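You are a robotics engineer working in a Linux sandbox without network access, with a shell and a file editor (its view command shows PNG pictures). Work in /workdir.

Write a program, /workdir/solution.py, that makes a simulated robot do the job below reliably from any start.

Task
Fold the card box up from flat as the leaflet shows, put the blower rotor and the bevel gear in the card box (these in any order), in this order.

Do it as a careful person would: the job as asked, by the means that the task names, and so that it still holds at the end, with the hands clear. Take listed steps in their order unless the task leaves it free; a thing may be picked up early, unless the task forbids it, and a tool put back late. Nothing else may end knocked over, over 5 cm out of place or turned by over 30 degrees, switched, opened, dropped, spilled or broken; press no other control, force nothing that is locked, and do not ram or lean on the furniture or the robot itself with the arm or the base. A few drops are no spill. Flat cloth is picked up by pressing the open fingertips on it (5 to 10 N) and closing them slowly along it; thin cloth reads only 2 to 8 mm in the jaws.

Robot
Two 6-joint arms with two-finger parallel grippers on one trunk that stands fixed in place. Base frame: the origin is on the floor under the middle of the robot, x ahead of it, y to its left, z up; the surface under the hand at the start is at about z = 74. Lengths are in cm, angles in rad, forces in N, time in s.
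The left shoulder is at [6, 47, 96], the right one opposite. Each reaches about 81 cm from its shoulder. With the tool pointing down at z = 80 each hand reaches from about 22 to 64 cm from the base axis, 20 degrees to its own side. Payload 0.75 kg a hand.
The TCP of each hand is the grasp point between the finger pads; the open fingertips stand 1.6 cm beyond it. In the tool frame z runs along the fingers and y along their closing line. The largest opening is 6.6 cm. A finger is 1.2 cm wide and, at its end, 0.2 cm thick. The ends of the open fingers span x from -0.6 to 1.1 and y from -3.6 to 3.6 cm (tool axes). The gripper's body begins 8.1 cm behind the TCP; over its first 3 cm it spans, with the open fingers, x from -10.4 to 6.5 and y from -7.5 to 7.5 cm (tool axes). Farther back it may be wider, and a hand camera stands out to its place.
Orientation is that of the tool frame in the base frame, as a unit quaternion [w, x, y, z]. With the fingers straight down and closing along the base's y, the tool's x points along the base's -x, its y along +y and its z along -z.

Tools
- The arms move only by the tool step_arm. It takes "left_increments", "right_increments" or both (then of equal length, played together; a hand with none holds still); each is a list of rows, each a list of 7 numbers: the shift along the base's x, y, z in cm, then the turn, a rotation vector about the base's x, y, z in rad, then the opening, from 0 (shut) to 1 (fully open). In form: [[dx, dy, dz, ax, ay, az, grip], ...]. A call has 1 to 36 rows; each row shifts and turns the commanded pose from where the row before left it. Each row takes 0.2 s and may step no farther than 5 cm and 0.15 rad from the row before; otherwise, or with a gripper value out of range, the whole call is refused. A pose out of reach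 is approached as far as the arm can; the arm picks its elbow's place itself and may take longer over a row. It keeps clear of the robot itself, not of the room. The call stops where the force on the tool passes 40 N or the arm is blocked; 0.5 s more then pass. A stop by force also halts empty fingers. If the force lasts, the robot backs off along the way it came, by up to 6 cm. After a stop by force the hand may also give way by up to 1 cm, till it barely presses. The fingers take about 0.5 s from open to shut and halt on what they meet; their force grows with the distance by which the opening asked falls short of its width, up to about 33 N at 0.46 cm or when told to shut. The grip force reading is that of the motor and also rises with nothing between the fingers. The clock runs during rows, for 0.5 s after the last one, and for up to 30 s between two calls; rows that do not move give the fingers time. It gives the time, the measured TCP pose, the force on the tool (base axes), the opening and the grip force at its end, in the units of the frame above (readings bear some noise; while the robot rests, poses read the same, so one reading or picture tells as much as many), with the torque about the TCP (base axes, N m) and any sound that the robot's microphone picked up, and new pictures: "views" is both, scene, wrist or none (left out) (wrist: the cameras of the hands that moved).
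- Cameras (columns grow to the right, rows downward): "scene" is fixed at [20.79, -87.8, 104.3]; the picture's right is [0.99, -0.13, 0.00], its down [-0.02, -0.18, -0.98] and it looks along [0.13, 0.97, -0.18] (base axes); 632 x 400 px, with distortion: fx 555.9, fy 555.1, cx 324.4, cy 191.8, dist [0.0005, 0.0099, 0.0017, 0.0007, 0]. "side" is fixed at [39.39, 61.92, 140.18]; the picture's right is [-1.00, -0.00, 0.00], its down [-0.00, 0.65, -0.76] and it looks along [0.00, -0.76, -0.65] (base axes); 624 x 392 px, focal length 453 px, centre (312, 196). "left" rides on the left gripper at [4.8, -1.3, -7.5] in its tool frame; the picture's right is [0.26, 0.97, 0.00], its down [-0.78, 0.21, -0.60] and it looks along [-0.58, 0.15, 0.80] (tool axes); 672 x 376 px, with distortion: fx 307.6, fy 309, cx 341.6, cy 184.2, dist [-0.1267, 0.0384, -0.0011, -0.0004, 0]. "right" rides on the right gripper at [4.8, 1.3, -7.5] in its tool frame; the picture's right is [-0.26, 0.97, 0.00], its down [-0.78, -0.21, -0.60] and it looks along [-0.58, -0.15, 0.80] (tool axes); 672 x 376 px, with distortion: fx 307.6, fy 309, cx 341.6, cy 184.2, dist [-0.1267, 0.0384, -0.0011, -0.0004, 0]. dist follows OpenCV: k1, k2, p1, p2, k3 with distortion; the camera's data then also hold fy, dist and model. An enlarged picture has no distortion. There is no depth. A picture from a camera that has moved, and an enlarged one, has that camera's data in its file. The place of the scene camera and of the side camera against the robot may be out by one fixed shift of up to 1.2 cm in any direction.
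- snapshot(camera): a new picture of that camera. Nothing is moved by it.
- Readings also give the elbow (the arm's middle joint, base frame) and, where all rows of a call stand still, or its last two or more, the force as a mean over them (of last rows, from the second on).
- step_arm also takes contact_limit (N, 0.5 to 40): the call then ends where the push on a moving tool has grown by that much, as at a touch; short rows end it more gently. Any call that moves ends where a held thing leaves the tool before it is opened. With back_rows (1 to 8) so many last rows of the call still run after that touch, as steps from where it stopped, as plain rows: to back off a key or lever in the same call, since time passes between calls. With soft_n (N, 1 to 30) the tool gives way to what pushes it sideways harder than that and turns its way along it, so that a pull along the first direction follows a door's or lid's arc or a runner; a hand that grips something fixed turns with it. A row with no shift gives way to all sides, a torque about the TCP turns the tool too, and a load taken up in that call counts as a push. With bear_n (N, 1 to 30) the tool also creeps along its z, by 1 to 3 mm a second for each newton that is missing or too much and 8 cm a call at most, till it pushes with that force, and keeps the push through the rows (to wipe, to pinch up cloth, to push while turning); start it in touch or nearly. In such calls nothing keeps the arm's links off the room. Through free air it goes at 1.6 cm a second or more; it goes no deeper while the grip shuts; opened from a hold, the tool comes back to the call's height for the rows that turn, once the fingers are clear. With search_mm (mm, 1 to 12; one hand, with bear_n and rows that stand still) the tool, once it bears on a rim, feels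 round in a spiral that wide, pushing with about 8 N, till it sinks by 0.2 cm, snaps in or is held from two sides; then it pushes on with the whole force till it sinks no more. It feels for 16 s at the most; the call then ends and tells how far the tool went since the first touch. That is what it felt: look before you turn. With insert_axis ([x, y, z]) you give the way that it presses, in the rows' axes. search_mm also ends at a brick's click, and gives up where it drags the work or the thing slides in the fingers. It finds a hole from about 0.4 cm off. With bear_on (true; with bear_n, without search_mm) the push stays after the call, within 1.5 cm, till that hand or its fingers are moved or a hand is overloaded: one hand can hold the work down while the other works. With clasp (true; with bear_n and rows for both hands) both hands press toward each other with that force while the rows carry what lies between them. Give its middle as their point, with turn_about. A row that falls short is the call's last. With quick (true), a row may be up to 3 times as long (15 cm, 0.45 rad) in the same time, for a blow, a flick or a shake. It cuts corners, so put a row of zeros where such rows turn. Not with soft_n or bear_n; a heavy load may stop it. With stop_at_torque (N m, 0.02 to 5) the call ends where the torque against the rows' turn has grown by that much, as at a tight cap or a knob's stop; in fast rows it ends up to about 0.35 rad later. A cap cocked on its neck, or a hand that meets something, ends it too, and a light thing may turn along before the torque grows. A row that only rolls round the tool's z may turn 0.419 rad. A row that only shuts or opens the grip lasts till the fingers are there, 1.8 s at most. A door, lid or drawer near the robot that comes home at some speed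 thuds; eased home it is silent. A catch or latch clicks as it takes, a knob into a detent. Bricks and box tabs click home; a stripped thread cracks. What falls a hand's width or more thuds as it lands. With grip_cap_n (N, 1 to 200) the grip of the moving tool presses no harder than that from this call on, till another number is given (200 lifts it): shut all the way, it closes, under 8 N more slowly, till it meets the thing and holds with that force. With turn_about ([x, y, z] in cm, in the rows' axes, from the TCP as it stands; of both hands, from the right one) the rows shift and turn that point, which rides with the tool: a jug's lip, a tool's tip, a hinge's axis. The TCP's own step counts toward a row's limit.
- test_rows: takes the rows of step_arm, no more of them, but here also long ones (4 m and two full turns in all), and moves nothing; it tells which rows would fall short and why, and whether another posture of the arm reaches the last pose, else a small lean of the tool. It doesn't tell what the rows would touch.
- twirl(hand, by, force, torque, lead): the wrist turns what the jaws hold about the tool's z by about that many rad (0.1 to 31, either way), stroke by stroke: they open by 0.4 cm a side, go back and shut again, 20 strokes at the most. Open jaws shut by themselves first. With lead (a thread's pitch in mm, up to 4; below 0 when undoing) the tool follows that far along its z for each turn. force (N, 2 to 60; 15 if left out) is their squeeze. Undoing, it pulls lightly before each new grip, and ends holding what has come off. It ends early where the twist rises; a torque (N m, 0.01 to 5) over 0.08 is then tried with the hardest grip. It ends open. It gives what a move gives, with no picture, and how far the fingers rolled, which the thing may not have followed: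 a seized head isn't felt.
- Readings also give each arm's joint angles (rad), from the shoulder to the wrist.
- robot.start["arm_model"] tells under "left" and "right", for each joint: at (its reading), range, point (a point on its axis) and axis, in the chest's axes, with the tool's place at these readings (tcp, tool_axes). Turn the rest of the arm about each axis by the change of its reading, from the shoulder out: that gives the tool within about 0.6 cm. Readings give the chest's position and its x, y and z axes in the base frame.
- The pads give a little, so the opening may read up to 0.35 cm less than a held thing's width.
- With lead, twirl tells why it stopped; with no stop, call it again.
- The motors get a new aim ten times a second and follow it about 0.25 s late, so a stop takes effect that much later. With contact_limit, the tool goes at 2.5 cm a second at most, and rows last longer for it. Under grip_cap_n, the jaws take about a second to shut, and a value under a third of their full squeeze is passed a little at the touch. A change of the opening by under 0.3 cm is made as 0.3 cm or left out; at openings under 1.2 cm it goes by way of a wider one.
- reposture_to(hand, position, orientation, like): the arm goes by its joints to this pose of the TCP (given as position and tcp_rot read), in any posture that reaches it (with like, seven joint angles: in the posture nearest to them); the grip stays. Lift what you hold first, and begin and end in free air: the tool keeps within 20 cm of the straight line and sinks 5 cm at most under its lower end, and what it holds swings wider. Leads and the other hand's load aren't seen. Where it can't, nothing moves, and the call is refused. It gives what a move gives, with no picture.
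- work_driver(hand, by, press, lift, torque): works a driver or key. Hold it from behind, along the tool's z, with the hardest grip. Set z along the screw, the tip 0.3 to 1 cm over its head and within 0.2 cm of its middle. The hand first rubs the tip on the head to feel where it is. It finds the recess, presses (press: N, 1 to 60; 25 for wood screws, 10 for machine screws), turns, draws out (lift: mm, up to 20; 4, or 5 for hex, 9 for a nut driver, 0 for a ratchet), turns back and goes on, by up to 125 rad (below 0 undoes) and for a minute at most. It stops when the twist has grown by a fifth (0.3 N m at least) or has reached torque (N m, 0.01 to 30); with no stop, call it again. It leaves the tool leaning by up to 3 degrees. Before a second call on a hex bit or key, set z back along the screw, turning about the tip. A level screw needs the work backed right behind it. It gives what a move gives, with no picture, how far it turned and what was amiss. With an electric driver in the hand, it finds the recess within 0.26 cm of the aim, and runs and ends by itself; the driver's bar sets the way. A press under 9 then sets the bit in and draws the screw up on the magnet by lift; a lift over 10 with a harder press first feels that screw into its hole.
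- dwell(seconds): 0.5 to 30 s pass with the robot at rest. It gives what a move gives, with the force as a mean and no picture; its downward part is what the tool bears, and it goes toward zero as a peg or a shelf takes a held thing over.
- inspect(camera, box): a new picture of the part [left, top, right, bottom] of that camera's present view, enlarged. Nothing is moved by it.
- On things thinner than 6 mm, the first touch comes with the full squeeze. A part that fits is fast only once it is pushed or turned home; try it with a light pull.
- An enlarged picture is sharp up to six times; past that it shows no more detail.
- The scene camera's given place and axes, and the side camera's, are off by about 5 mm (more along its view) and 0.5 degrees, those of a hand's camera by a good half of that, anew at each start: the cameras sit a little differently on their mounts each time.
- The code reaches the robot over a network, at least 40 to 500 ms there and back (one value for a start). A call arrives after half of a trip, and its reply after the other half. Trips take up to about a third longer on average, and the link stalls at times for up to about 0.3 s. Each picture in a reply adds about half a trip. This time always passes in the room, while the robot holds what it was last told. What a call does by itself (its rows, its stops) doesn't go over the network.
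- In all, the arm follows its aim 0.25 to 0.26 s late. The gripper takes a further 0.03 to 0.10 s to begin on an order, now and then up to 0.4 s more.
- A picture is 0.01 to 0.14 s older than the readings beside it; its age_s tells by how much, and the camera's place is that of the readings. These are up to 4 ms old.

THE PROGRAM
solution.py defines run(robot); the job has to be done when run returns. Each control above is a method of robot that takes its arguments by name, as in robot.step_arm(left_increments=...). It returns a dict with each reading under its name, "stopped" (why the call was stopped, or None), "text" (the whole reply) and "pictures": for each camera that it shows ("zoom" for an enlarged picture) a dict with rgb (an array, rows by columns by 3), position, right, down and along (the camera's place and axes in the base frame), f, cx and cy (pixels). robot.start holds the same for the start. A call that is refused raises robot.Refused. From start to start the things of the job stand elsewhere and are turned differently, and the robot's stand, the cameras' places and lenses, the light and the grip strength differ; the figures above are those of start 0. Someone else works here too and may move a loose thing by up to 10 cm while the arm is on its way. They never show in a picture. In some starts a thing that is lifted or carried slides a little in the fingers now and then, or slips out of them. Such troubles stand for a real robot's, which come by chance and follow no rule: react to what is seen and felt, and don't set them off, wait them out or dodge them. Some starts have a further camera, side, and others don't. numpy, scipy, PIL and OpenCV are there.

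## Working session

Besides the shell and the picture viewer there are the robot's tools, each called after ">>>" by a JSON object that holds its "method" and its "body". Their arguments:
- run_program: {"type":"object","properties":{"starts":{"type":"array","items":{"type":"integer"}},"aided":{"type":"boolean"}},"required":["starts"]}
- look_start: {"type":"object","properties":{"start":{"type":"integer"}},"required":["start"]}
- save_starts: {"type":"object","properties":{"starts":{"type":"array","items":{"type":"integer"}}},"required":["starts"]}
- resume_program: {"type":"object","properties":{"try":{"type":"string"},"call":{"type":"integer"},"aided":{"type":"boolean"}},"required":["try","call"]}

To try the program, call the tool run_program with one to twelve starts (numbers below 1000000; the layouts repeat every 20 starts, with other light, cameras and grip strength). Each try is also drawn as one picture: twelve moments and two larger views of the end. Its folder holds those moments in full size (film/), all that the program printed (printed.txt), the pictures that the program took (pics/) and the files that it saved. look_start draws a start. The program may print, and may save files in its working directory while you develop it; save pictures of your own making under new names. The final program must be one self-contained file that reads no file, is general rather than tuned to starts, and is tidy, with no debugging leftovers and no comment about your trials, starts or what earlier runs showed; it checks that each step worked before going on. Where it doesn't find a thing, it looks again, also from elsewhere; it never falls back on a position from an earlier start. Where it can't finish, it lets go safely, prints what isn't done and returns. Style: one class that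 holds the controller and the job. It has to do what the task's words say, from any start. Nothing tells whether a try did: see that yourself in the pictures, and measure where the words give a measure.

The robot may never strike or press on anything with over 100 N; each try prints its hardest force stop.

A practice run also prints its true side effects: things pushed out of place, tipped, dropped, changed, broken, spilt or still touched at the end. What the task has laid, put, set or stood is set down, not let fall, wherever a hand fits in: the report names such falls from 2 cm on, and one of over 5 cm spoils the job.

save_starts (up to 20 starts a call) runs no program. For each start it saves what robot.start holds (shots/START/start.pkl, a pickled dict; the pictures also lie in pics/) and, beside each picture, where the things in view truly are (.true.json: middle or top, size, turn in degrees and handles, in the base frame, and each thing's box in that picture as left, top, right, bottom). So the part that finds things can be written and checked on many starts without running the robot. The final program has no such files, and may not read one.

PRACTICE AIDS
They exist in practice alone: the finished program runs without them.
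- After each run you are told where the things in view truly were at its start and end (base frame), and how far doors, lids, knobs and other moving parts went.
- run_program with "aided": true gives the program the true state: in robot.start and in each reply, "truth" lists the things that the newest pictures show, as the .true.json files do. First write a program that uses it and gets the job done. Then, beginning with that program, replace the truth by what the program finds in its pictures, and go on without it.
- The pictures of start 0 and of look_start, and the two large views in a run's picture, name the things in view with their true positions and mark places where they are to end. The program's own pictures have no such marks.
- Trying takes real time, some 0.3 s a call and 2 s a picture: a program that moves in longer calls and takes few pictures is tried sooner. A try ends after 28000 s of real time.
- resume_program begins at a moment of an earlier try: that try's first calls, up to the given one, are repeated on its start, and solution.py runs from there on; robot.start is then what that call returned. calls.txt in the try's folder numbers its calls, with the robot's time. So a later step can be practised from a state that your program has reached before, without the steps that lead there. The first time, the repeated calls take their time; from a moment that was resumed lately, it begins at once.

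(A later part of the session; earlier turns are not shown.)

```bash
cd /workdir && cat p2.py
```

```text
# ---- Pictures ----

RADII = (40, 30, 20, 14, 10, 6, 4, 3)
PARTS = {"blower rotor": ((2.2, 0), (2.2, 2.6)), "bevel gear": ((2.05, 0), (2.05, 0.8), (0.8, 2.4))}  # radius, height
PART_FOOT = 0.35
CLEAR_DEPTH = 50  # beyond this x, a card-coloured patch may be a picture on the leaflet


def make_view(picture, white=(1, 1, 1)):
    """An undistorted picture in neutral colours, with its camera."""
    K = np.array([[picture["f"], 0, picture["cx"]], [0, picture.get("fy", picture["f"]), picture["cy"]], [0, 0, 1.0]])
    rgb = np.ascontiguousarray(picture["rgb"], np.uint8)
    if picture.get("dist") is not None:
        rgb = cv2.undistort(rgb, K, np.array(picture["dist"], float))
    u, _, vt = np.linalg.svd(np.c_[picture["right"], picture["down"], picture["along"]])
    view = SimpleNamespace(K=K, eye=np.array(picture["position"], float), axes=u @ vt, valid=np.zeros(rgb.shape[:2], np.uint8))
    view.valid[2:-2, 2:-2] = 1
    sort_colours(view, cv2.GaussianBlur(rgb.astype(np.float32), (0, 0), 0.7) / np.float32(white))
    return view


def sort_colours(view, rgb):
    red, green, blue = rgb.transpose(2, 0, 1)
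    view.rgb, view.light = rgb, rgb.mean(2)
    view.warm, tint = np.maximum(red - blue, 0), (red - blue) / (red + blue + 12)
    view.tint = tint - np.maximum(0.225 - view.light / 500, 0)  # a shadow on the table takes on some of the card's colour
    orange = (red - green > 0.6 * (red - blue)) & (red - green > 0.18 * red + 4) & (red > 30)
    view.parts = dict(zip(PARTS, (orange, (blue - red > 0.25 * blue + 4) & (blue - green > 0.15 * blue + 2))))
    view.teal = (green - red > 0.2 * green + 4) & (blue < 1.15 * green)
    view.card = (view.tint > 0.115) & (red > 42) & (green > 0.62 * red) & (green < 0.97 * red) & ~orange
    view.bare = (abs(tint) < 0.085) & (view.light > 50)


def table_colour(view):
    """The colour cast of the grey table in front of the robot."""
    v, u = np.nonzero(view.valid)
    rgb, ground = view.rgb[v, u], on_level(view, np.c_[u, v], 0)
    grey = (rgb.min(1) > 0.77 * rgb.max(1)) & (rgb.min(1) > 45) & (abs(ground[:, :2] - [34, 0]) < [18, 50]).all(1)
    colour = np.median(rgb[grey], 0) if grey.sum() > 500 else np.ones(3)
    return colour / colour.mean()


def project(view, points):
    q = (points - view.eye) @ view.axes @ view.K.T
    return q[..., :2] / np.maximum(q[..., 2:], 1e-3)


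def rays(view, pixels):
    return np.concatenate([pixels, np.ones_like(pixels[..., :1])], -1) @ (view.axes @ np.linalg.inv(view.K)).T


def on_level(view, pixels, height):
    """Where the rays through these pixels are at this height over the table."""
    way = rays(view, pixels)
    return view.eye + way * ((TABLE + height - view.eye[2]) / np.minimum(way[..., 2:], -1e-3))


def usable(view, pixels):
    u, v = np.round(np.clip(pixels, -1, 1e4)).astype(int).T
    height, width = view.valid.shape
    return view.valid[np.clip(v, 0, height - 1), np.clip(u, 0, width - 1)].T > 0


def sample(image, points):
    return map_coordinates(image, [points[..., 1], points[..., 0]], order=1, mode="nearest")


def shift_view(view, offset, rotation):
    """Move a camera, and turn it about its hand's fingertips."""
    r = from_rotvec(rotation)
    view.eye, view.axes = view.pivot + offset + r @ (view.eye - view.pivot), r @ view.axes
    view.pivot, view.offset, view.twist = view.pivot + offset, view.offset + offset, r @ view.twist


def mount_view(view, tips, rotation, eye, axes, opening):
    """Put the camera on a hand at this pose, and blank out that hand's fingers."""
    view.eye, view.axes = eye, axes
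    for s in (-1, 1):
        corners = [(x, s * (opening / 2 + y), z) for x, y, z in
                   ((-0.2, 0, 1.65), (0.95, 0, 1.65), (0.95, 0.2, 1.65), (-2.2, 0.2, -4.5), (2.25, 0.2, -4.5),
                    (2.25, 2.75, -4.5), (1.6, 1.5, -1.4), (0, 4.5, -4.5), (-2.4, 0.2, -7), (1.5, 0.2, -7), (1, 5, -7))]
        hull = cv2.convexHull(np.int32(np.clip(project(view, np.array(corners)), -5000, 5000)))
        cv2.fillConvexPoly(view.valid, hull, 0)
        cv2.polylines(view.valid, [hull], True, 0, 5)
    view.pivot, view.eye, view.axes = tips, tips + rotation @ (eye - TIP), rotation @ axes


def finger_edges(opening):
    edges = []
    for s in (-1, 1):
        y = s * opening / 2
        edges += [((-0.12, y, 1.6), (0.86, y, 1.6)), ((-0.12, y, 1.6), (-1.27, y + 0.28 * s, -1.9)),
                  ((0.86, y + 0.08 * s, 1.6), (1.49, y + 1.31 * s, -1.4))]
    return np.array(edges)


def find_mount(view, eye, axes, opening):
    """The hand camera's true place in the tool frame, from where the fingertips show."""
    light = cv2.GaussianBlur(np.minimum(view.rgb.max(2), 110), (0, 0), 0.7)
    grid = np.array(list(itertools.product(range(-6, 7), repeat=3)))
    for step in (0.12, 0.025):
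        eyes = eye + grid * step
        q = (finger_edges(opening) - eyes[:, None, None]) @ axes @ view.K.T
        q = q[..., :2] / q[..., 2:]
        a, b = q[:, :, 0], q[:, :, 1]
        normal = unit((b - a)[..., ::-1] * [1, -1])
        middle = q.reshape(len(eyes), 2, 6, 2).mean(2).repeat(3, 1)
        normal = 1.2 * (normal * np.sign((((a + b) / 2 - middle) * normal).sum(-1, keepdims=True)))[:, :, None]
        points = a[:, :, None] + (b - a)[:, :, None] * np.linspace(0.1, 0.9, 8)[:, None]
        eye = eyes[(sample(light, points + normal) - sample(light, points - normal)).mean((1, 2)).argmax()]
    return eye


def match_edges(view, placed, radius):
    """Pair the model's visible card borders with borders in the picture, up to `radius` pixels away."""
    r, t = placed[0][RIM_PANEL], placed[1][RIM_PANEL]
    points = np.einsum("nij,nj->ni", r, RIM_POINT) + t
    pixels = project(view, points)
    along = unit(project(view, points + 0.05 * np.einsum("nij,nj->ni", r, RIM_ALONG)) - pixels)
    keep = np.flatnonzero(usable(view, pixels) & ((points - view.eye) @ view.axes[:, 2] > 3))
    points, pixels, along = points[keep], pixels[keep], along[keep]
    normal = along[:, ::-1] * [1, -1]
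    seen = cast(placed, view.eye, points - view.eye)[1] > 1 - 0.25 / np.linalg.norm(points - view.eye, axis=1)
    labels = np.array([cast(placed, view.eye, rays(view, pixels + d * normal))[0] for d in (-4, -2, -1.1, -0.4, 0.4, 1.1, 2, 4)])
    forward, backward = (((row[1:4] == 1).all(0) & (row[4:6] != 1).all(0)) | ((row[:4] == 2).all(0) & (row[4:] == 0).all(0))
                         for row in (labels, labels[::-1]))
    normal[backward] *= -1
    outline = cast(placed, view.eye, rays(view, pixels + np.clip(radius / 2, 3, 10) * normal))[0] == 0
    chosen = seen & (forward | backward) & (outline | (radius <= 6))
    keep, points, pixels, along, normal, outline = (a[chosen] for a in (keep, points, pixels, along, normal, outline))
    steps = np.arange(-radius - 3, radius + 3.1, 0.5)
    line = pixels[:, None] + normal[:, None] * steps[:, None]
    warm, tint = (sum(sample(image, line + k * along[:, None]) for k in (-2, 0, 2)) / 3 for image in (view.warm, view.tint))
    inside, beyond = (warm[:, 2:-10] + warm[:, 4:-8]) / 2, (warm[:, 8:-4] + warm[:, 9:-3]) / 2
    clear = usable(view, line)
    strength = (inside - beyond) / (inside + beyond + 15) * (tint[:, 2:-10] > 0.11) * clear[:, :-12] * clear[:, 12:]
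    steps = steps[6:-6]
    slope = (warm[:, 5:-7] - warm[:, 7:-5]) / (inside + beyond + 15)
    score = np.where(strength > 0.12, np.minimum(strength, 0.3) + slope, 0) * np.exp(-0.5 * (steps / radius) ** 2)
    score *= 1 + outline[:, None] * (tint[:, 12:] < 0.1)
    best = score.argmax(1)
    found = score[np.arange(len(best)), best] > 0
    global NEXP; NEXP = len(found)  #D
    return RIM_PANEL[keep][found], points[found], normal[found], steps[best][found]


def fit_box(view, box, angles, box_sd, angle_sd, hand_sd):
    """Refine the box's pose, its creases' angles and the pose error of the hand that took this view."""
    view, box, angles = copy.copy(view), np.array(box, float), np.array(angles, float)
    sd = np.concatenate([box_sd, angle_sd[1:], hand_sd]).astype(float)
    moved = np.zeros(len(sd))
    for radius in RADII:
        placed = place_panels(box, angles)
        panel, points, normal, error = match_edges(view, placed, radius)
        pixels = project(view, points)
        pull = np.stack([((project(view, points + 0.01 * e) - pixels) * normal).sum(1) / 0.01 for e in np.eye(3)], 1)
        jacobian = np.zeros((len(points), len(sd)))
        jacobian[:, :2] = pull[:, :2]
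        for j, (_, pivot, axis, _, _) in enumerate(PANELS):
            lever = points - (placed[0][j] @ pivot + placed[1][j])
            jacobian[:, 2 + j] = np.cross(lever, pull) @ (placed[0][j] @ axis) * CARRIES[j, panel] * math.radians(1)
        jacobian[:, 15:] = -np.c_[pull, np.cross(points - view.pivot, pull) * math.radians(1)]
        jacobian *= sd
        step = np.zeros(len(sd))
        for scale in (radius, radius / 2, radius / 3.5, radius / 3.5):
            weight = 1 / (1 + ((error - jacobian @ step) / scale) ** 2) ** 2 / (3 + radius / 2)
            normal_matrix = jacobian.T @ (jacobian * weight[:, None]) + np.eye(len(sd))
            step = np.linalg.solve(normal_matrix, jacobian.T @ (weight * error) - moved)
        moved += step
        change = step * sd
        box += change[:3]
        angles[1:] += change[3:15]
        shift_view(view, change[15:18], np.radians(change[18:]))
    wrong, uneven = mismatch(view, box, angles)
    edges = int((abs(error - jacobian @ step) < 1.5).sum())
    cost = wrong + uneven / 2 - edges / 2000 + 0.01 * moved[:3] @ moved[:3]
    global MOVED; MOVED = moved, uneven  #D
    return SimpleNamespace(box=box, angles=angles, view=view, wrong=wrong, edges=edges, cost=cost)


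def mismatch(view, box, angles):
    """How far the model is from explaining a picture: the share of its area that is off, and that of uneven shading."""
    height, width = view.valid.shape
    v, u = np.mgrid[2:height:4, 2:width:4]
    pixels = np.c_[u.ravel(), v.ravel()]
    ground = on_level(view, pixels, 0)
    near = (abs((ground[:, :2] - box[:2]) @ turn(EZ, box[2])[:2, :2]) < [16, 28]).all(1)
    near &= (ground[:, 0] > TABLE_EDGE) & (ground[:, 0] < CLEAR_DEPTH)
    label, _, panel = (a.reshape(u.shape) for a in cast(place_panels(box, angles), view.eye, rays(view, pixels)))
    card, bare = (mask[v, u] & (view.valid[v, u] > 0) for mask in (view.card, view.bare))
    patches = cv2.connectedComponents(np.uint8(card & (near.reshape(u.shape) | (label > 0))), connectivity=4)[1]
    card &= np.isin(patches, patches[card & (label > 0)])
    wrong, total = 20 + (card & (label == 0)).sum() + (bare & (label == 1)).sum(), 20 + card.sum()
    global DBG; DBG = (card & (label == 0)).sum() / total, (bare & (label == 1)).sum() / total  #D
    shades = [np.log(view.light[v, u][card & (panel == index)]) for index in range(13)]
    uneven = sum(np.minimum(((shade - np.median(shade)) / 0.4) ** 2, 1).sum() for shade in shades if len(shade) > 5)
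    return wrong / total, uneven / total


def align_fits(fits):
    """One view cannot tell the box's heading from the hand's; the line between the places of two views can."""
    tips = np.array([complex(*fit.view.pivot[:2]) for fit in fits])
    seen = (tips - [complex(*fit.box[:2]) for fit in fits]) * np.exp([-1j * math.radians(fit.box[2]) for fit in fits])
    heading = np.angle((tips[1] - tips[0]) / (seen[1] - seen[0]))
    middle = tips.mean() - seen.mean() * np.exp(1j * heading)
    for fit in fits:
        shift_view(fit.view, np.zeros(3), (heading - math.radians(fit.box[2])) * EZ)
        fit.box = np.array([middle.real, middle.imag, math.degrees(heading)])


def search_box(views, angles):
    """A few box poses, anywhere on the table, that put the most of the model's rim on card-coloured pixels."""
    rotations, shifts = place_panels((0, 0, 0), angles)
    points = np.einsum("nij,nj->ni", rotations[RIM_PANEL], RIM_POINT) + shifts[RIM_PANEL]
    middles = np.array([r @ panel[3].mean(0) + t for r, t, panel in zip(rotations, shifts, PANELS)])
    points = (points + 0.8 * unit(middles[RIM_PANEL] - points))[::7]
    grid = np.array([(x, y, 0) for x in range(14, 56) for y in range(-18, 42)])
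    worths = [(view.card - 1.5 * view.bare) * view.valid for view in views]
    found = []
    for heading in range(-72, 73, 4):
        score = np.zeros(len(grid))
        for view, worth in zip(views, worths):
            pixels = project(view, grid[:, None] + points @ turn(EZ, heading).T)
            u, v = np.clip(pixels, 0, np.array(worth.shape[::-1]) - 1).astype(int).T
            score += worth[v, u].sum(0)
        found.append((score.max(), *grid[score.argmax(), :2], heading))
    poses = []
    for _, *pose in sorted(found, reverse=True):
        if all(abs(pose[2] - better[2]) > 14 for better in poses):
            poses.append(pose)
    return poses[:2]


def middle_of(hull):
    moments = cv2.moments(hull)
    return np.array([moments["m10"], moments["m01"]]) / moments["m00"]


def find_part(view, name):
    """How well the best patch of a part's colour matches its outline (0 to 1), and where the part then stands."""
    rings = np.array([(r * cos(a), r * sin(a), TABLE + PART_FOOT + z) for r, z in PARTS[name] for a in range(0, 360, 15)])
    mask = cv2.morphologyEx(view.parts[name] * view.valid, cv2.MORPH_CLOSE, np.ones((5, 5), np.uint8))
    best = 0.0, None
    for contour in cv2.findContours(mask, cv2.RETR_EXTERNAL, cv2.CHAIN_APPROX_SIMPLE)[0]:
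        hull = cv2.convexHull(np.float32(contour))
        if cv2.contourArea(hull) < 120:
            continue
        seen = on_level(view, middle_of(hull), 1.5) * [1, 1, 0]
        if not (10 < seen[0] < 62 and abs(seen[1]) < 62):
            continue
        place = seen
        for _ in range(3):
            model = cv2.convexHull(np.float32(project(view, rings + place)))
            place = place + seen - on_level(view, middle_of(model), 1.5) * [1, 1, 0]
        shared = cv2.intersectConvexConvex(hull, model)[0]
        left, top, width, height = cv2.boundingRect(contour)
        cloth = view.teal[max(top - 4, 0):top + height + 4, max(left - 4, 0):left + width + 4].mean()
        score = shared / (cv2.contourArea(hull) + cv2.contourArea(model) - shared) - cloth
        if score > best[0]:
            best = score, place + TABLE * EZ
    return best
```

```bash
cd /workdir && sed -n 1,470p p3.py
```

```text
# ---- The robot and the job ----

DOWN = np.diag([-1.0, 1.0, -1.0])
NO_PUSH = np.zeros(3)
JOINTS = [0, 1, 3, 4, 5, 6]
PLAY = np.array([4.5, 11.0, 8.5, 2.5, 2.5, 5.5]) * 1e-3  # rad by which friction holds each joint behind its aim
SAG = np.array([0, 0.62, 0, 0.5, 0.4, 0]) * 1e-3  # rad for each cm of level lever
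GIVE = 1 / np.array([6500, 28000, 16000, 2500, 2500, 1300])  # rad for each N cm
MOST_LEAD = np.array([1.1, 1.1, 1.1, 0.022, 0.022, 0.022])
WALL_LENGTH, WALL_MOMENT = 6.25, 30.0
WALLS, EARS = (1, -1), ((-1, 1), (1, 1), (-1, -1), (1, -1))
PLACES = dict(zip(PARTS, ((0, 1.5), (0, -4.0))))
FLAT, CREASED, HALF_ROLLED, ROLLED = (0, 0, 0), (50, 24, 3), (51, 50, 55), (90, 85, 95)  # an end flap's three creases
WORST_MATCH = 0.1
UPRIGHT = 74  # the least angle at which a long wall may be left
FIRST_DOUBT, LATER_DOUBT = (0, 0, 0.5, 4, 4, 4), (0, 0, 0.25, 1.3, 1.3, 0.5)  # of a hand's place and turn
NEAR, FAR = 32.5, 39.0  # the box's x for work at its back and at its front
FIRM = 25  # what a holding hand should read: its push and its joints' friction
STATIONS = ((28, 26, -8), (28, 4, -28)), ((36, 16, -18), (25, 10, -22)), ((30, 32, -6), (30, 8, -34))
NEAREST = 27.5  # the least x for a pressing hand, for the trunk's sake


def other(hand):
    return HANDS[hand == "left"]


def own_side(hand):
    return 1 if hand == "left" else -1


def hand_at(end):
    return HANDS[end < 0]


def flap(end, *values):
    return {outer(end) + k: value for k, value in enumerate(values)}


def flap_view(end, *guesses):
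    """The arguments of view_end() for an end flap that is in one of these states."""
    return end, 0, {**flap(end, 5, 6, 6), ear(1, end): 4, ear(-1, end): 4}, [flap(end, *guess) for guess in guesses]


class BoxJob:
    """A step that does not work raises RuntimeError; the hands are then cleared and the scene is looked at afresh."""

    def __init__(self, robot):
        self.robot = robot
        self.reading = robot.start
        self.aim, self.grip, self.push, self.sense, self.ahead = {}, {}, {}, {}, {}
        self.offset, self.twist, self.doubt, self.camera, self.white = {}, {}, {}, {}, {}
        self.home = {hand: self.joints(hand) for hand in HANDS}
        for hand in HANDS:
            self.aim[hand] = self.read(hand)
            self.grip[hand], self.push[hand], self.sense[hand] = 1.0, NO_PUSH, np.zeros(6)
            self.ahead[hand] = self.lead(hand, self.joints(hand))
            self.offset[hand], self.twist[hand], self.doubt[hand] = np.zeros(3), np.eye(3), FIRST_DOUBT
            view = make_view(robot.start["pictures"][hand])
            axes = self.read(hand)[1].T @ view.axes
            self.camera[hand] = find_mount(view, np.array([4.8, -1.3 * own_side(hand), -7.5]), axes, self.opening(hand)), axes
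        self.box, self.angles, self.parts, self.tray = np.zeros(3), np.zeros(13), {}, None
        self.pinching, self.misses, self.clicks, self.tries = None, 0, collections.Counter(), collections.Counter()
        self.fold, self.refusals, self.carried, self.lean, self.foot = None, 0, None, 0, 0.0
        self.seen, self.squared, self.tucked, self.locked, self.packed = False, False, set(), set(), set()

    # ---- Where things are ----

    def read(self, hand):
        return np.array(self.reading[hand + "_position"], float), from_quaternion(self.reading[hand + "_tcp_rot"])

    def corrected(self, hand, pose):
        return pose[0] + pose[1] @ TIP + self.offset[hand], self.twist[hand] @ pose[1]

    def pose(self, hand):
        """The point between the fingertips and the tool's axes, as they truly are."""
        return self.corrected(hand, self.read(hand))

    def target(self, hand):
        """The same for the pose that the hand was last sent to."""
        return self.corrected(hand, self.aim[hand])

    def opening(self, hand):
        return float(self.reading[hand + "_opening"])

    def force(self, hand):
        return np.array(self.reading[hand + "_ft_force"], float)

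    def frame(self):
        return turn(EZ, self.box[2])

    def world(self, point):
        return self.frame() @ np.asarray(point, float) + [self.box[0], self.box[1], TABLE]

    def local(self, point):
        return self.frame().T @ (point - [self.box[0], self.box[1], TABLE])

    def changed(self, changes):
        angles = self.angles.copy()
        angles[list(changes)] = list(changes.values())
        return angles

    def on_panel(self, index, point, changes):
        """Where a point of the flat blank is, in the box's frame, with these creases' angles changed."""
        rotations, shifts = place_panels((0, 0, 0), self.changed(changes))
        return rotations[index] @ point + shifts[index] - TABLE * EZ

    def on_flap(self, end, rise, roll, distance):
        """A point on the underside of an end flap's last panel, with the flap raised and its top rolled by these angles."""
        return self.on_panel(outer(end) + 2, [0, distance * end, 0], flap(end, rise, roll / 2, roll / 2))

    def tool(self, yaw=0.0, lean_x=0.0, lean_y=0.0, swing=0.0):
        """Tool axes: fingers down, turned by yaw, the wrist tipped toward the box's +x and +y, all of it turned by swing."""
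        return self.frame() @ turn(EZ, swing) @ turn(EY, lean_x) @ turn(EX, -lean_y) @ turn(EZ, yaw) @ DOWN

    def by_finger(self, point, axes, side, opening=OPEN):
        """Where the hand must be for the lowest corner of its finger on this side to be at a point of the box's frame."""
        across = axes[:, 1] * np.sign(axes[:, 1] @ self.frame() @ side)
        return self.world(point) + 0.5 * abs(axes[2, 0]) * EZ - across * opening / 2

    def station(self, x=NEAR, raised=False):
        """A pose for the box at this x, just so far left that the left arm reaches it and its right end stays off the parts' tray."""
        raised = raised or (self.angles[outer(-1)] > 35 and not self.fold)
        reach, least = (12.3, 7) if -1 in self.locked else (13.5, 10) if raised else (25, np.interp(x, (NEAR, FAR), (17, 12)))
        return np.array([x, max([least] + [y + reach for y in self.tray[abs(self.tray[:, 0] - x) < 8.3, 1]]), 0.0])

    def inside(self, place):
        return len(self.locked) == 2 and (abs(self.local(place)[:2]) < [5.5, 9]).all()

    # ---- The arms ----

    def joints(self, hand):
        return np.array(self.reading[hand + "_joint angles"], float)[JOINTS]

    def chain(self, hand, joints):
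        """The TCP, the tool's axes and the Jacobian at these joint angles."""
        model = self.robot.start["arm_model"][hand]
        rotation, shift = np.array(self.reading["chest axes"]).T, np.array(self.reading["chest position"], float)
        points, axes = [], []
        for k, angle in zip(JOINTS, joints):
            point, axis = np.array(model["point"][k]), unit(model["axis"][k])
            points.append(rotation @ point + shift)
            axes.append(rotation @ axis)
            r = from_rotvec(axis * (angle - model["at"][k]))
            shift, rotation = shift + rotation @ (point - r @ point), rotation @ r
        position = rotation @ model["tcp"] + shift
        return position, rotation @ np.transpose(model["tool_axes"]), np.c_[np.cross(axes, position - points), axes].T

    def solve(self, hand, joints, position, axes, rounds=2):
        for _ in range(rounds):
            now, now_axes, jacobian = self.chain(hand, joints)
            weighted = jacobian * [[1], [1], [1], [20], [20], [20]]
            miss = np.r_[position - now, 20 * rotvec(axes @ now_axes.T)]
            joints = joints + np.clip(np.linalg.solve(weighted.T @ weighted + 0.5 * np.eye(6), weighted.T @ miss), -0.4, 0.4)
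        return joints

    def reaches(self, hand, point, axes, margin=0.04):
        """Whether the arm can take this pose with its joints inside their ranges and the elbow still bent."""
        axes = self.twist[hand].T @ axes
        position = point - self.offset[hand] - axes @ TIP
        joints = self.home[hand]
        start, start_axes, _ = self.chain(hand, joints)
        swing = rotvec(axes @ start_axes.T)
        for t in np.linspace(1 / 8, 1, 8):
            joints = self.solve(hand, joints, start + (position - start) * t, from_rotvec(swing * t) @ start_axes, 3)
        low, high = np.array(self.robot.start["arm_model"][hand]["range"])[JOINTS].T
        return (np.linalg.norm(self.chain(hand, joints)[0] - position) < 0.1
                and (joints > low + margin).all() and (joints < high - margin).all())

    def first_reachable(self, hand, points, choices):
        """The first of these sets of arguments of tool() with which the hand reaches all these points of the box's frame."""
        for choice in choices:
            if all(self.reaches(hand, self.world(point), self.tool(*choice)) for point in points):
                log(' axes', hand, choice)  #D
                return choice
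        log(' unreachable', hand, points, choices[0], self.box)  #D
        raise RuntimeError("the work lies out of reach")

    def lead(self, hand, joints):
        """How far the command must lie from a pose, given the joints' friction and sag and the wanted push."""
        position, axes, jacobian = self.chain(hand, joints)
        load = jacobian.T @ np.r_[self.push[hand], np.cross(axes @ TIP, self.push[hand])]
        ahead, ahead_axes, _ = self.chain(hand, joints + PLAY * self.sense[hand] + SAG * jacobian[2] + GIVE * load)
        return np.r_[ahead - position, rotvec(ahead_axes @ axes.T)]

    def rows(self, hand, path):
        """Command rows that take a hand along a list of (TCP, tool axes, grip, push)."""
        position, axes = self.aim[hand]
        joints = self.solve(hand, self.joints(hand), position, axes)
        rows = []
        for next_position, next_axes, self.grip[hand], self.push[hand] in path:
            before, joints = joints, self.solve(hand, joints, next_position, next_axes)
            self.sense[hand] = np.clip(self.sense[hand] + (joints - before) / 0.0015, -1, 1)
            lead = self.ahead[hand] + np.clip(self.lead(hand, joints) - self.ahead[hand], -MOST_LEAD, MOST_LEAD)
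            swing = from_rotvec(lead[3:]) @ next_axes @ axes.T @ from_rotvec(-self.ahead[hand][3:])
            shift = next_position - position + lead[:3] - self.ahead[hand][:3]
            rows.append([*map(float, shift), *map(float, rotvec(swing)), self.grip[hand]])
            position, axes, self.ahead[hand] = next_position, next_axes, lead
        self.aim[hand] = position, axes
        return rows

    def take(self, reply):
        self.reading = reply
        self.clicks[1 if self.locked else -1] += sum(line.count("click") for line in reply["text"].splitlines() if line.startswith("heard"))
        self.heard(reply)  #D

    def move(self, speed=3.0, spin=0.11, rebase=True, **ways):
        """Send hands through lists of (fingertip point, tool axes, grip, push); None or nothing keeps what was."""
        options = {k: ways.pop(k) for k in list(ways) if k not in HANDS}
        paths = {hand: [] for hand in ways}
        state = {hand: (*self.target(hand), self.grip[hand], self.push[hand]) for hand in ways}
        for leg in range(max(map(len, ways.values()))):
            goals = {hand: [old if new is None else new for old, new in itertools.zip_longest(state[hand], way[min(leg, len(way) - 1)])]
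                     for hand, way in ways.items()}
            swings = {hand: rotvec(goals[hand][1] @ state[hand][1].T) for hand in ways}
            count = max(math.ceil(max(np.linalg.norm(goals[hand][0] - state[hand][0]) / speed, np.linalg.norm(swings[hand]) / spin,
                                      np.linalg.norm(goals[hand][3] - state[hand][3]) / 6, 1)) for hand in ways)
            for hand, t in itertools.product(ways, np.arange(1, count + 1) / count):
                (point, axes, _, push), goal = state[hand], goals[hand]
                axes = self.twist[hand].T @ from_rotvec(swings[hand] * t) @ axes
                position = point + (goal[0] - point) * t - self.offset[hand] - axes @ TIP
                paths[hand].append((position, axes, float(np.clip(goal[2], 0, 1)), push + (goal[3] - push) * t))
            state = goals
        for first in range(0, max(map(len, paths.values())), 36):
            rows = {hand + "_increments": self.rows(hand, path[first:first + 36]) for hand, path in paths.items()}
            self.take(self.robot.step_arm(**rows, **options))
            self.trail(rows)  #D
            if self.reading["stopped"]:
                for hand in HANDS:
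                    self.push[hand], self.aim[hand] = NO_PUSH, self.read(hand)
                    self.ahead[hand] = self.lead(hand, self.joints(hand))
                raise RuntimeError("a move was stopped")
        short = "short by" in self.reading["text"] and max(np.linalg.norm(self.aim[hand][0] - self.read(hand)[0]) for hand in ways) > 1.5
        if rebase or short:
            self.aim.update({hand: self.read(hand) for hand in ways})
        if short:
            raise RuntimeError("a pose was out of reach")

    def go(self, hand, point=None, axes=None, grip=None, push=None, **options):
        self.move(**{hand: [(point, axes, grip, push)]}, **options)

    def keep(self, seconds):
        """Hold a fold: the longer a crease is held, the less it springs back."""
        self.take(self.robot.dwell(seconds=seconds))

    def anchor(self, hand, axes=1):
        """Take the place where a pressing hand has stuck as its aim, along these axes. Returns how far off it was."""
        miss = (self.pose(hand)[0] - self.target(hand)[0]) * axes
        self.aim[hand] = self.aim[hand][0] + miss, self.aim[hand][1]
        self.ahead[hand] = self.ahead[hand] - np.r_[miss, 0, 0, 0]
        return np.linalg.norm(miss)

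    def settle(self, hand, point, axes):
        """Go to a pose in free air, and correct what is left."""
        for _ in range(3):
            now, now_axes = self.pose(hand)
            if np.linalg.norm(point - now) < 0.15 and np.linalg.norm(rotvec(axes @ now_axes.T)) < 0.01:
                return
            self.go(hand, point, axes)

    def travel(self, hand, point, axes, grip, height=12):
        """Up, across and down."""
        if self.pinching and self.pinching[0] == hand:
            self.pinching = None
            self.move(**{hand: [(None, None, 0.45, NO_PUSH), (), ()]})
        start, start_axes = self.target(hand)
        high = [np.r_[p[:2], max(p[2], TABLE + height)] for p in (start, point)]
        halfway = [((high[0] + high[1]) / 2, DOWN)] if np.linalg.norm(rotvec(axes @ start_axes.T)) > 2.2 else []
        self.move(**{hand: [(None, None, None, NO_PUSH), (high[0],), *halfway, (high[1], axes, grip), (point,)]})

    def withdraw(self, hand, distance):
        """Lift a hand off the box and take it at least this far from the box's middle, to its own side."""
        side, now = own_side(hand), self.local(self.pose(hand)[0])
        if now[1] * side < distance - 2 or now[2] < 12:
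            self.travel(hand, self.world([0, distance * side, 16]), self.tool(90 * side, 0, 15 * side), 1)

    # ---- Looking ----

    def hand_view(self, hand):
        reply = self.robot.snapshot(camera=hand)
        self.heard(reply)  #D
        view = make_view(reply["pictures"][hand], self.white.get(hand, (1, 1, 1)))
        mount_view(view, *self.pose(hand), *self.camera[hand], self.opening(hand))
        view.hand, view.offset, view.twist = hand, self.offset[hand], self.twist[hand]
        if hand not in self.white:
            self.white[hand] = table_colour(view)
            sort_colours(view, view.rgb / np.float32(self.white[hand]))
        return view

    def match(self, view, guesses, box_sd, loose):
        """Fit the box's pose, the loose creases' angles and the hand's own error to a view.

        Each guess is a pose and some changed angles; the one that suits the picture best is returned, the first in a near tie.
        """
        angle_sd = np.zeros(13)
        angle_sd[list(loose)] = list(loose.values())
        fits = [fit_box(view, pose, self.changed(changes), box_sd, angle_sd, self.doubt[view.hand]) for pose, changes in guesses]
        fits[0].cost -= 0.01
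        self.matched(view, box_sd, angle_sd, guesses, fits)  #D
        return min(fits, key=lambda fit: fit.cost)

    def adopt(self, fit):
        if fit.wrong > WORST_MATCH + 0.05 * np.clip(self.refusals - 1, 0, 3):
            self.refusals += 1
            raise RuntimeError("the box does not look as it should")
        hand = fit.view.hand
        self.box, self.angles, self.offset[hand], self.twist[hand] = fit.box, fit.angles, fit.view.offset, fit.view.twist
        if fit.edges > 80:
            self.doubt[hand] = LATER_DOUBT

    def look(self, hand, box_sd=(0.7, 0.7, 2), loose=None, guesses=({},)):
        self.offset[hand] = self.offset[hand] / 2
        self.adopt(self.match(self.hand_view(hand), [(self.box, guess) for guess in guesses], box_sd, loose or {}))

    def view_end(self, end, side, loose, guesses=({},)):
        """Look at one end of the box from above."""
        hand = hand_at(end)
        if not self.push[other(hand)].any():
            self.withdraw(other(hand), 14)
        for y, lean in itertools.product((8, 11, 14), range(12, 37, 4)):
            spot, axes = self.world([3 * side, y * end, 17]), self.tool(90 * end, 0, lean * end)
            if self.reaches(hand, spot - 1.5 * end * EY, axes):
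                break
        self.travel(hand, spot, axes, 1)
        self.look(hand, (1, 1, 3), loose, guesses)

    def judge(self):
        """Look how the fold that was last worked on has turned out."""
        self.view_end(*self.fold)
        self.fold = None

    def clear_hands(self, slant):
        """Let go of the box and draw both hands back, slanting to their own sides. A part in the hand is kept."""
        if self.carried and self.opening("right") < 2.5:
            self.carried = None
        self.pinching = None
        for hand in HANDS:
            point, axes = self.target(hand)
            if point[2] < TABLE + 14:
                grip = None if self.carried and hand == "right" else max(self.grip[hand], 0.45)
                high = point + (TABLE + 16 - point[2]) * unit(EZ - axes[:, 2] + slant * own_side(hand) * EY)
                self.move(**{hand: [(None, None, None, NO_PUSH), (point + 0.3 * EZ, None, grip), (), (high,)]})

    def views_from(self, *stations):
        """Pictures from high over the table, with the hands at each of these (x, left y, right y)."""
        views = {hand: [] for hand in HANDS}
        for x, *ys in stations:
            grips = 1, None if self.carried else 1
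            self.move(**{hand: [(np.array([x, y, TABLE + 26]), turn(EY, 20) @ DOWN, grip)] for hand, y, grip in zip(HANDS, ys, grips)})
            for hand in HANDS:
                views[hand].append(self.hand_view(hand))
        return views["left"], views["right"]

    def survey(self):
        """Find the box, the state of its folds and the parts."""
        self.misses += 1
        self.clear_hands(min(self.misses - 1, 2))
        left, right = self.views_from(*STATIONS[(self.misses - 1) % len(STATIONS)])
        loose = {index: 5 for index in range(1, 13) if abs(self.angles[index]) > 10}
        guesses = [(pose, state) for state in self.states() for pose in search_box(left, self.changed(state))]
        fits = [self.match(view, guesses, (5, 5, 20), loose) for view in left]
        if self.angles[wall(1)] < 62 and all(fit.wrong < WORST_MATCH and fit.edges > 80 for fit in fits):
            align_fits(fits)
            self.doubt["right"] = FIRST_DOUBT
            log(' aligned', fits[0].box - self.tbox() if self.T else 0, np.degrees(rotvec(fits[0].view.twist)))  #D
        self.adopt(min(fits, key=lambda fit: fit.wrong - fit.edges / 2000))
        fits += [self.match(view, [(self.box, {})], (0, 0, 0), {}) for view in right]
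        trust = [(fit.wrong < WORST_MATCH) * min(fit.edges / 100, 1) for fit in fits]
        if max(trust[2:]) > 0.4:
            self.adopt(fits[2 + np.argmax(trust[2:])])
        views = [fit.view if share > 0.4 else view for view, fit, share in zip(left + right, fits, trust)]
        for name in PARTS:
            if name not in self.packed and name != self.carried:
                found = [(*find_part(view, name), share) for view, share in zip(views, trust)]
                score, place, _ = max(found, key=lambda sight: (sight[0] > 0.6, sight[0] + sight[2] / 4))
                log(' part', name, score, place, self.T.get(name, {}).get('centre'))  #D
                if score > 0.6 and self.inside(place):
                    self.packed.add(name)
                elif score > 0.6:
                    self.parts[name] = place
                elif name not in self.parts or len(self.locked) == 2:
                    raise RuntimeError(f"the {name} is not in sight")
        if self.tray is None:
            a, b = self.parts.values()
            middle, along = (a + b) / 2, unit(a - b)
            self.tray = np.array([middle + t * along + s * np.cross(along, EZ) for t in range(-9, 10) for s in (-4.5, 0, 4.5)])
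        self.seen, self.misses = True, 0

    def states(self):
        """The ways in which the step that is under way may have left the creases."""
        for side in WALLS:
            if self.angles[wall(side)] < 62:
                return [{}] + [{wall(side): angle} for angle in (50, 85) if self.angles[wall(side)] > 10]
        return self.fold[-1] if self.fold else [{}]

    # ---- Holding and shifting the card ----

    def pressing_spot(self, hand, spots, least, goal):
        """The first of these spots, and a lean away from the other hand, with which a hand can press now and at the goal."""
        s = own_side(hand)
        for (x, y), more in itertools.product(spots, range(0, 38 - least, 3)):
            axes = turn(EZ, 2 * more * s) @ turn(EX, -(least + more) * s) @ turn(EZ, (90 - 2 * more) * s) @ DOWN
            places = self.world([x, y, 0]), turn(EZ, goal[2]) @ [x, y, 0] + [*goal[:2], TABLE]
            if all(place[0] > NEAREST and self.reaches(hand, place + d, axes) for place in places for d in (EX - 3 * EZ, 7 * EZ)):
                log(' hover', hand, (x, y), least + more)  #D
                return x, y, axes
        log(' unreachable', hand, spots, self.box)  #D
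        raise RuntimeError("the card lies out of reach")

    def hover(self, hand, x, y, axes, grip=0.0):
        """Bring a hand to just over a spot on the card."""
        self.travel(hand, self.world([x, y, 0]) - 10 * axes[:, 2], axes, 1, 9)
        self.look(hand)
        self.move(**{hand: [(self.by_finger([x, y, 7], axes, EX, 0), axes, grip)]})
        self.go(hand, self.by_finger([x, y, 1.3], axes, EX, 0))

    def bear(self, newtons, *hands):
        """From just over the card, put the fingertips down and keep them pressing."""
        self.move(rebase=False, **{hand: [(self.target(hand)[0] - 0.9 * EZ,), (None, None, None, -newtons * EZ)] for hand in hands})
        for _ in range(3):
            if max([self.anchor(hand, EZ) for hand in hands]) < 0.1:
                break
            self.move(rebase=False, **{hand: [()] for hand in hands})

    def brace(self, against=NO_PUSH):
        """The next leg for the holding right hand: it bears against the other hand's push, and keeps pressing firmly."""
        force = self.force("right")
        lack = np.clip(min(FIRM - force[2], 33 - np.linalg.norm(force)), -7, 7)
        return None, None, None, np.r_[-against[:2], np.clip(self.push["right"][2] - 0.7 * lack, -32, -8)]

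    def hold(self, spot, grip=0.0):
        """Press the card firmly down at this spot with the right hand."""
        now = self.local(self.pose("right")[0])
        if np.linalg.norm(now[:2] - spot) > 2 or now[2] > 1.5 or self.force("right")[2] < 8 or not self.push["right"].any():
            self.withdraw("left", 12)
            self.hover("right", *self.pressing_spot("right", [spot, np.add(spot, (0, -0.9))], 28, self.box), grip)
            self.bear(14, "right")
        for _ in range(4):
            if abs(FIRM - self.force("right")[2]) < 2.5:
                break
            self.move(rebase=False, right=[self.brace()])
        self.show('right', 'hold %s' % self.push['right'])  #D

    def slide_blank(self):
        """Slide and turn the blank under both hands' fingertips, till it lies across in front of the robot."""
        goal = self.station()
        for hand in HANDS:
            spots = [(x, y * own_side(hand)) for y in (14, 20, 8) for x in (0, 5, -2.5, -5)]
            spots += [(11, 8 * own_side(hand))] * int(self.angles[wall(1)] < 10)
            self.hover(hand, *self.pressing_spot(hand, spots, 13, goal))
        self.bear(10, *HANDS)
        spots = {hand: self.local(self.pose(hand)[0]) for hand in HANDS}
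        start, change, ways = self.box, goal - self.box, {hand: [] for hand in HANDS}
        overshoot = np.r_[0.7 * unit(change[:2]), 0.15 * change[2] + np.clip(change[2], -2, 2)]  # the soft arms lag
        for t in np.linspace(0, 1, 5):
            self.box = start + t * (change + overshoot)
            for hand in HANDS:
                ways[hand].append(self.world(spots[hand]) * [1, 1, 0] + self.target(hand)[0] * EZ)
        self.seen = False
        self.move(speed=0.9, rebase=False, **{
            hand: [(b, None, None, 3.3 * unit(b - a) - 10 * EZ) for a, b in zip(way, way[1:])] + [(), (None, None, None, -10 * EZ)]
            for hand, way in ways.items()})
        for hand in HANDS:
            self.anchor(hand)

    def pinch_wall(self, hand, side=1):
        """Take a long wall between the fingers, upright."""
        if self.pinching == (hand, side) and self.opening(hand) > 0.08:
            return
        s = own_side(hand)
        spot = np.array([6.85 * side, 3.5 * s, 3.2])
```

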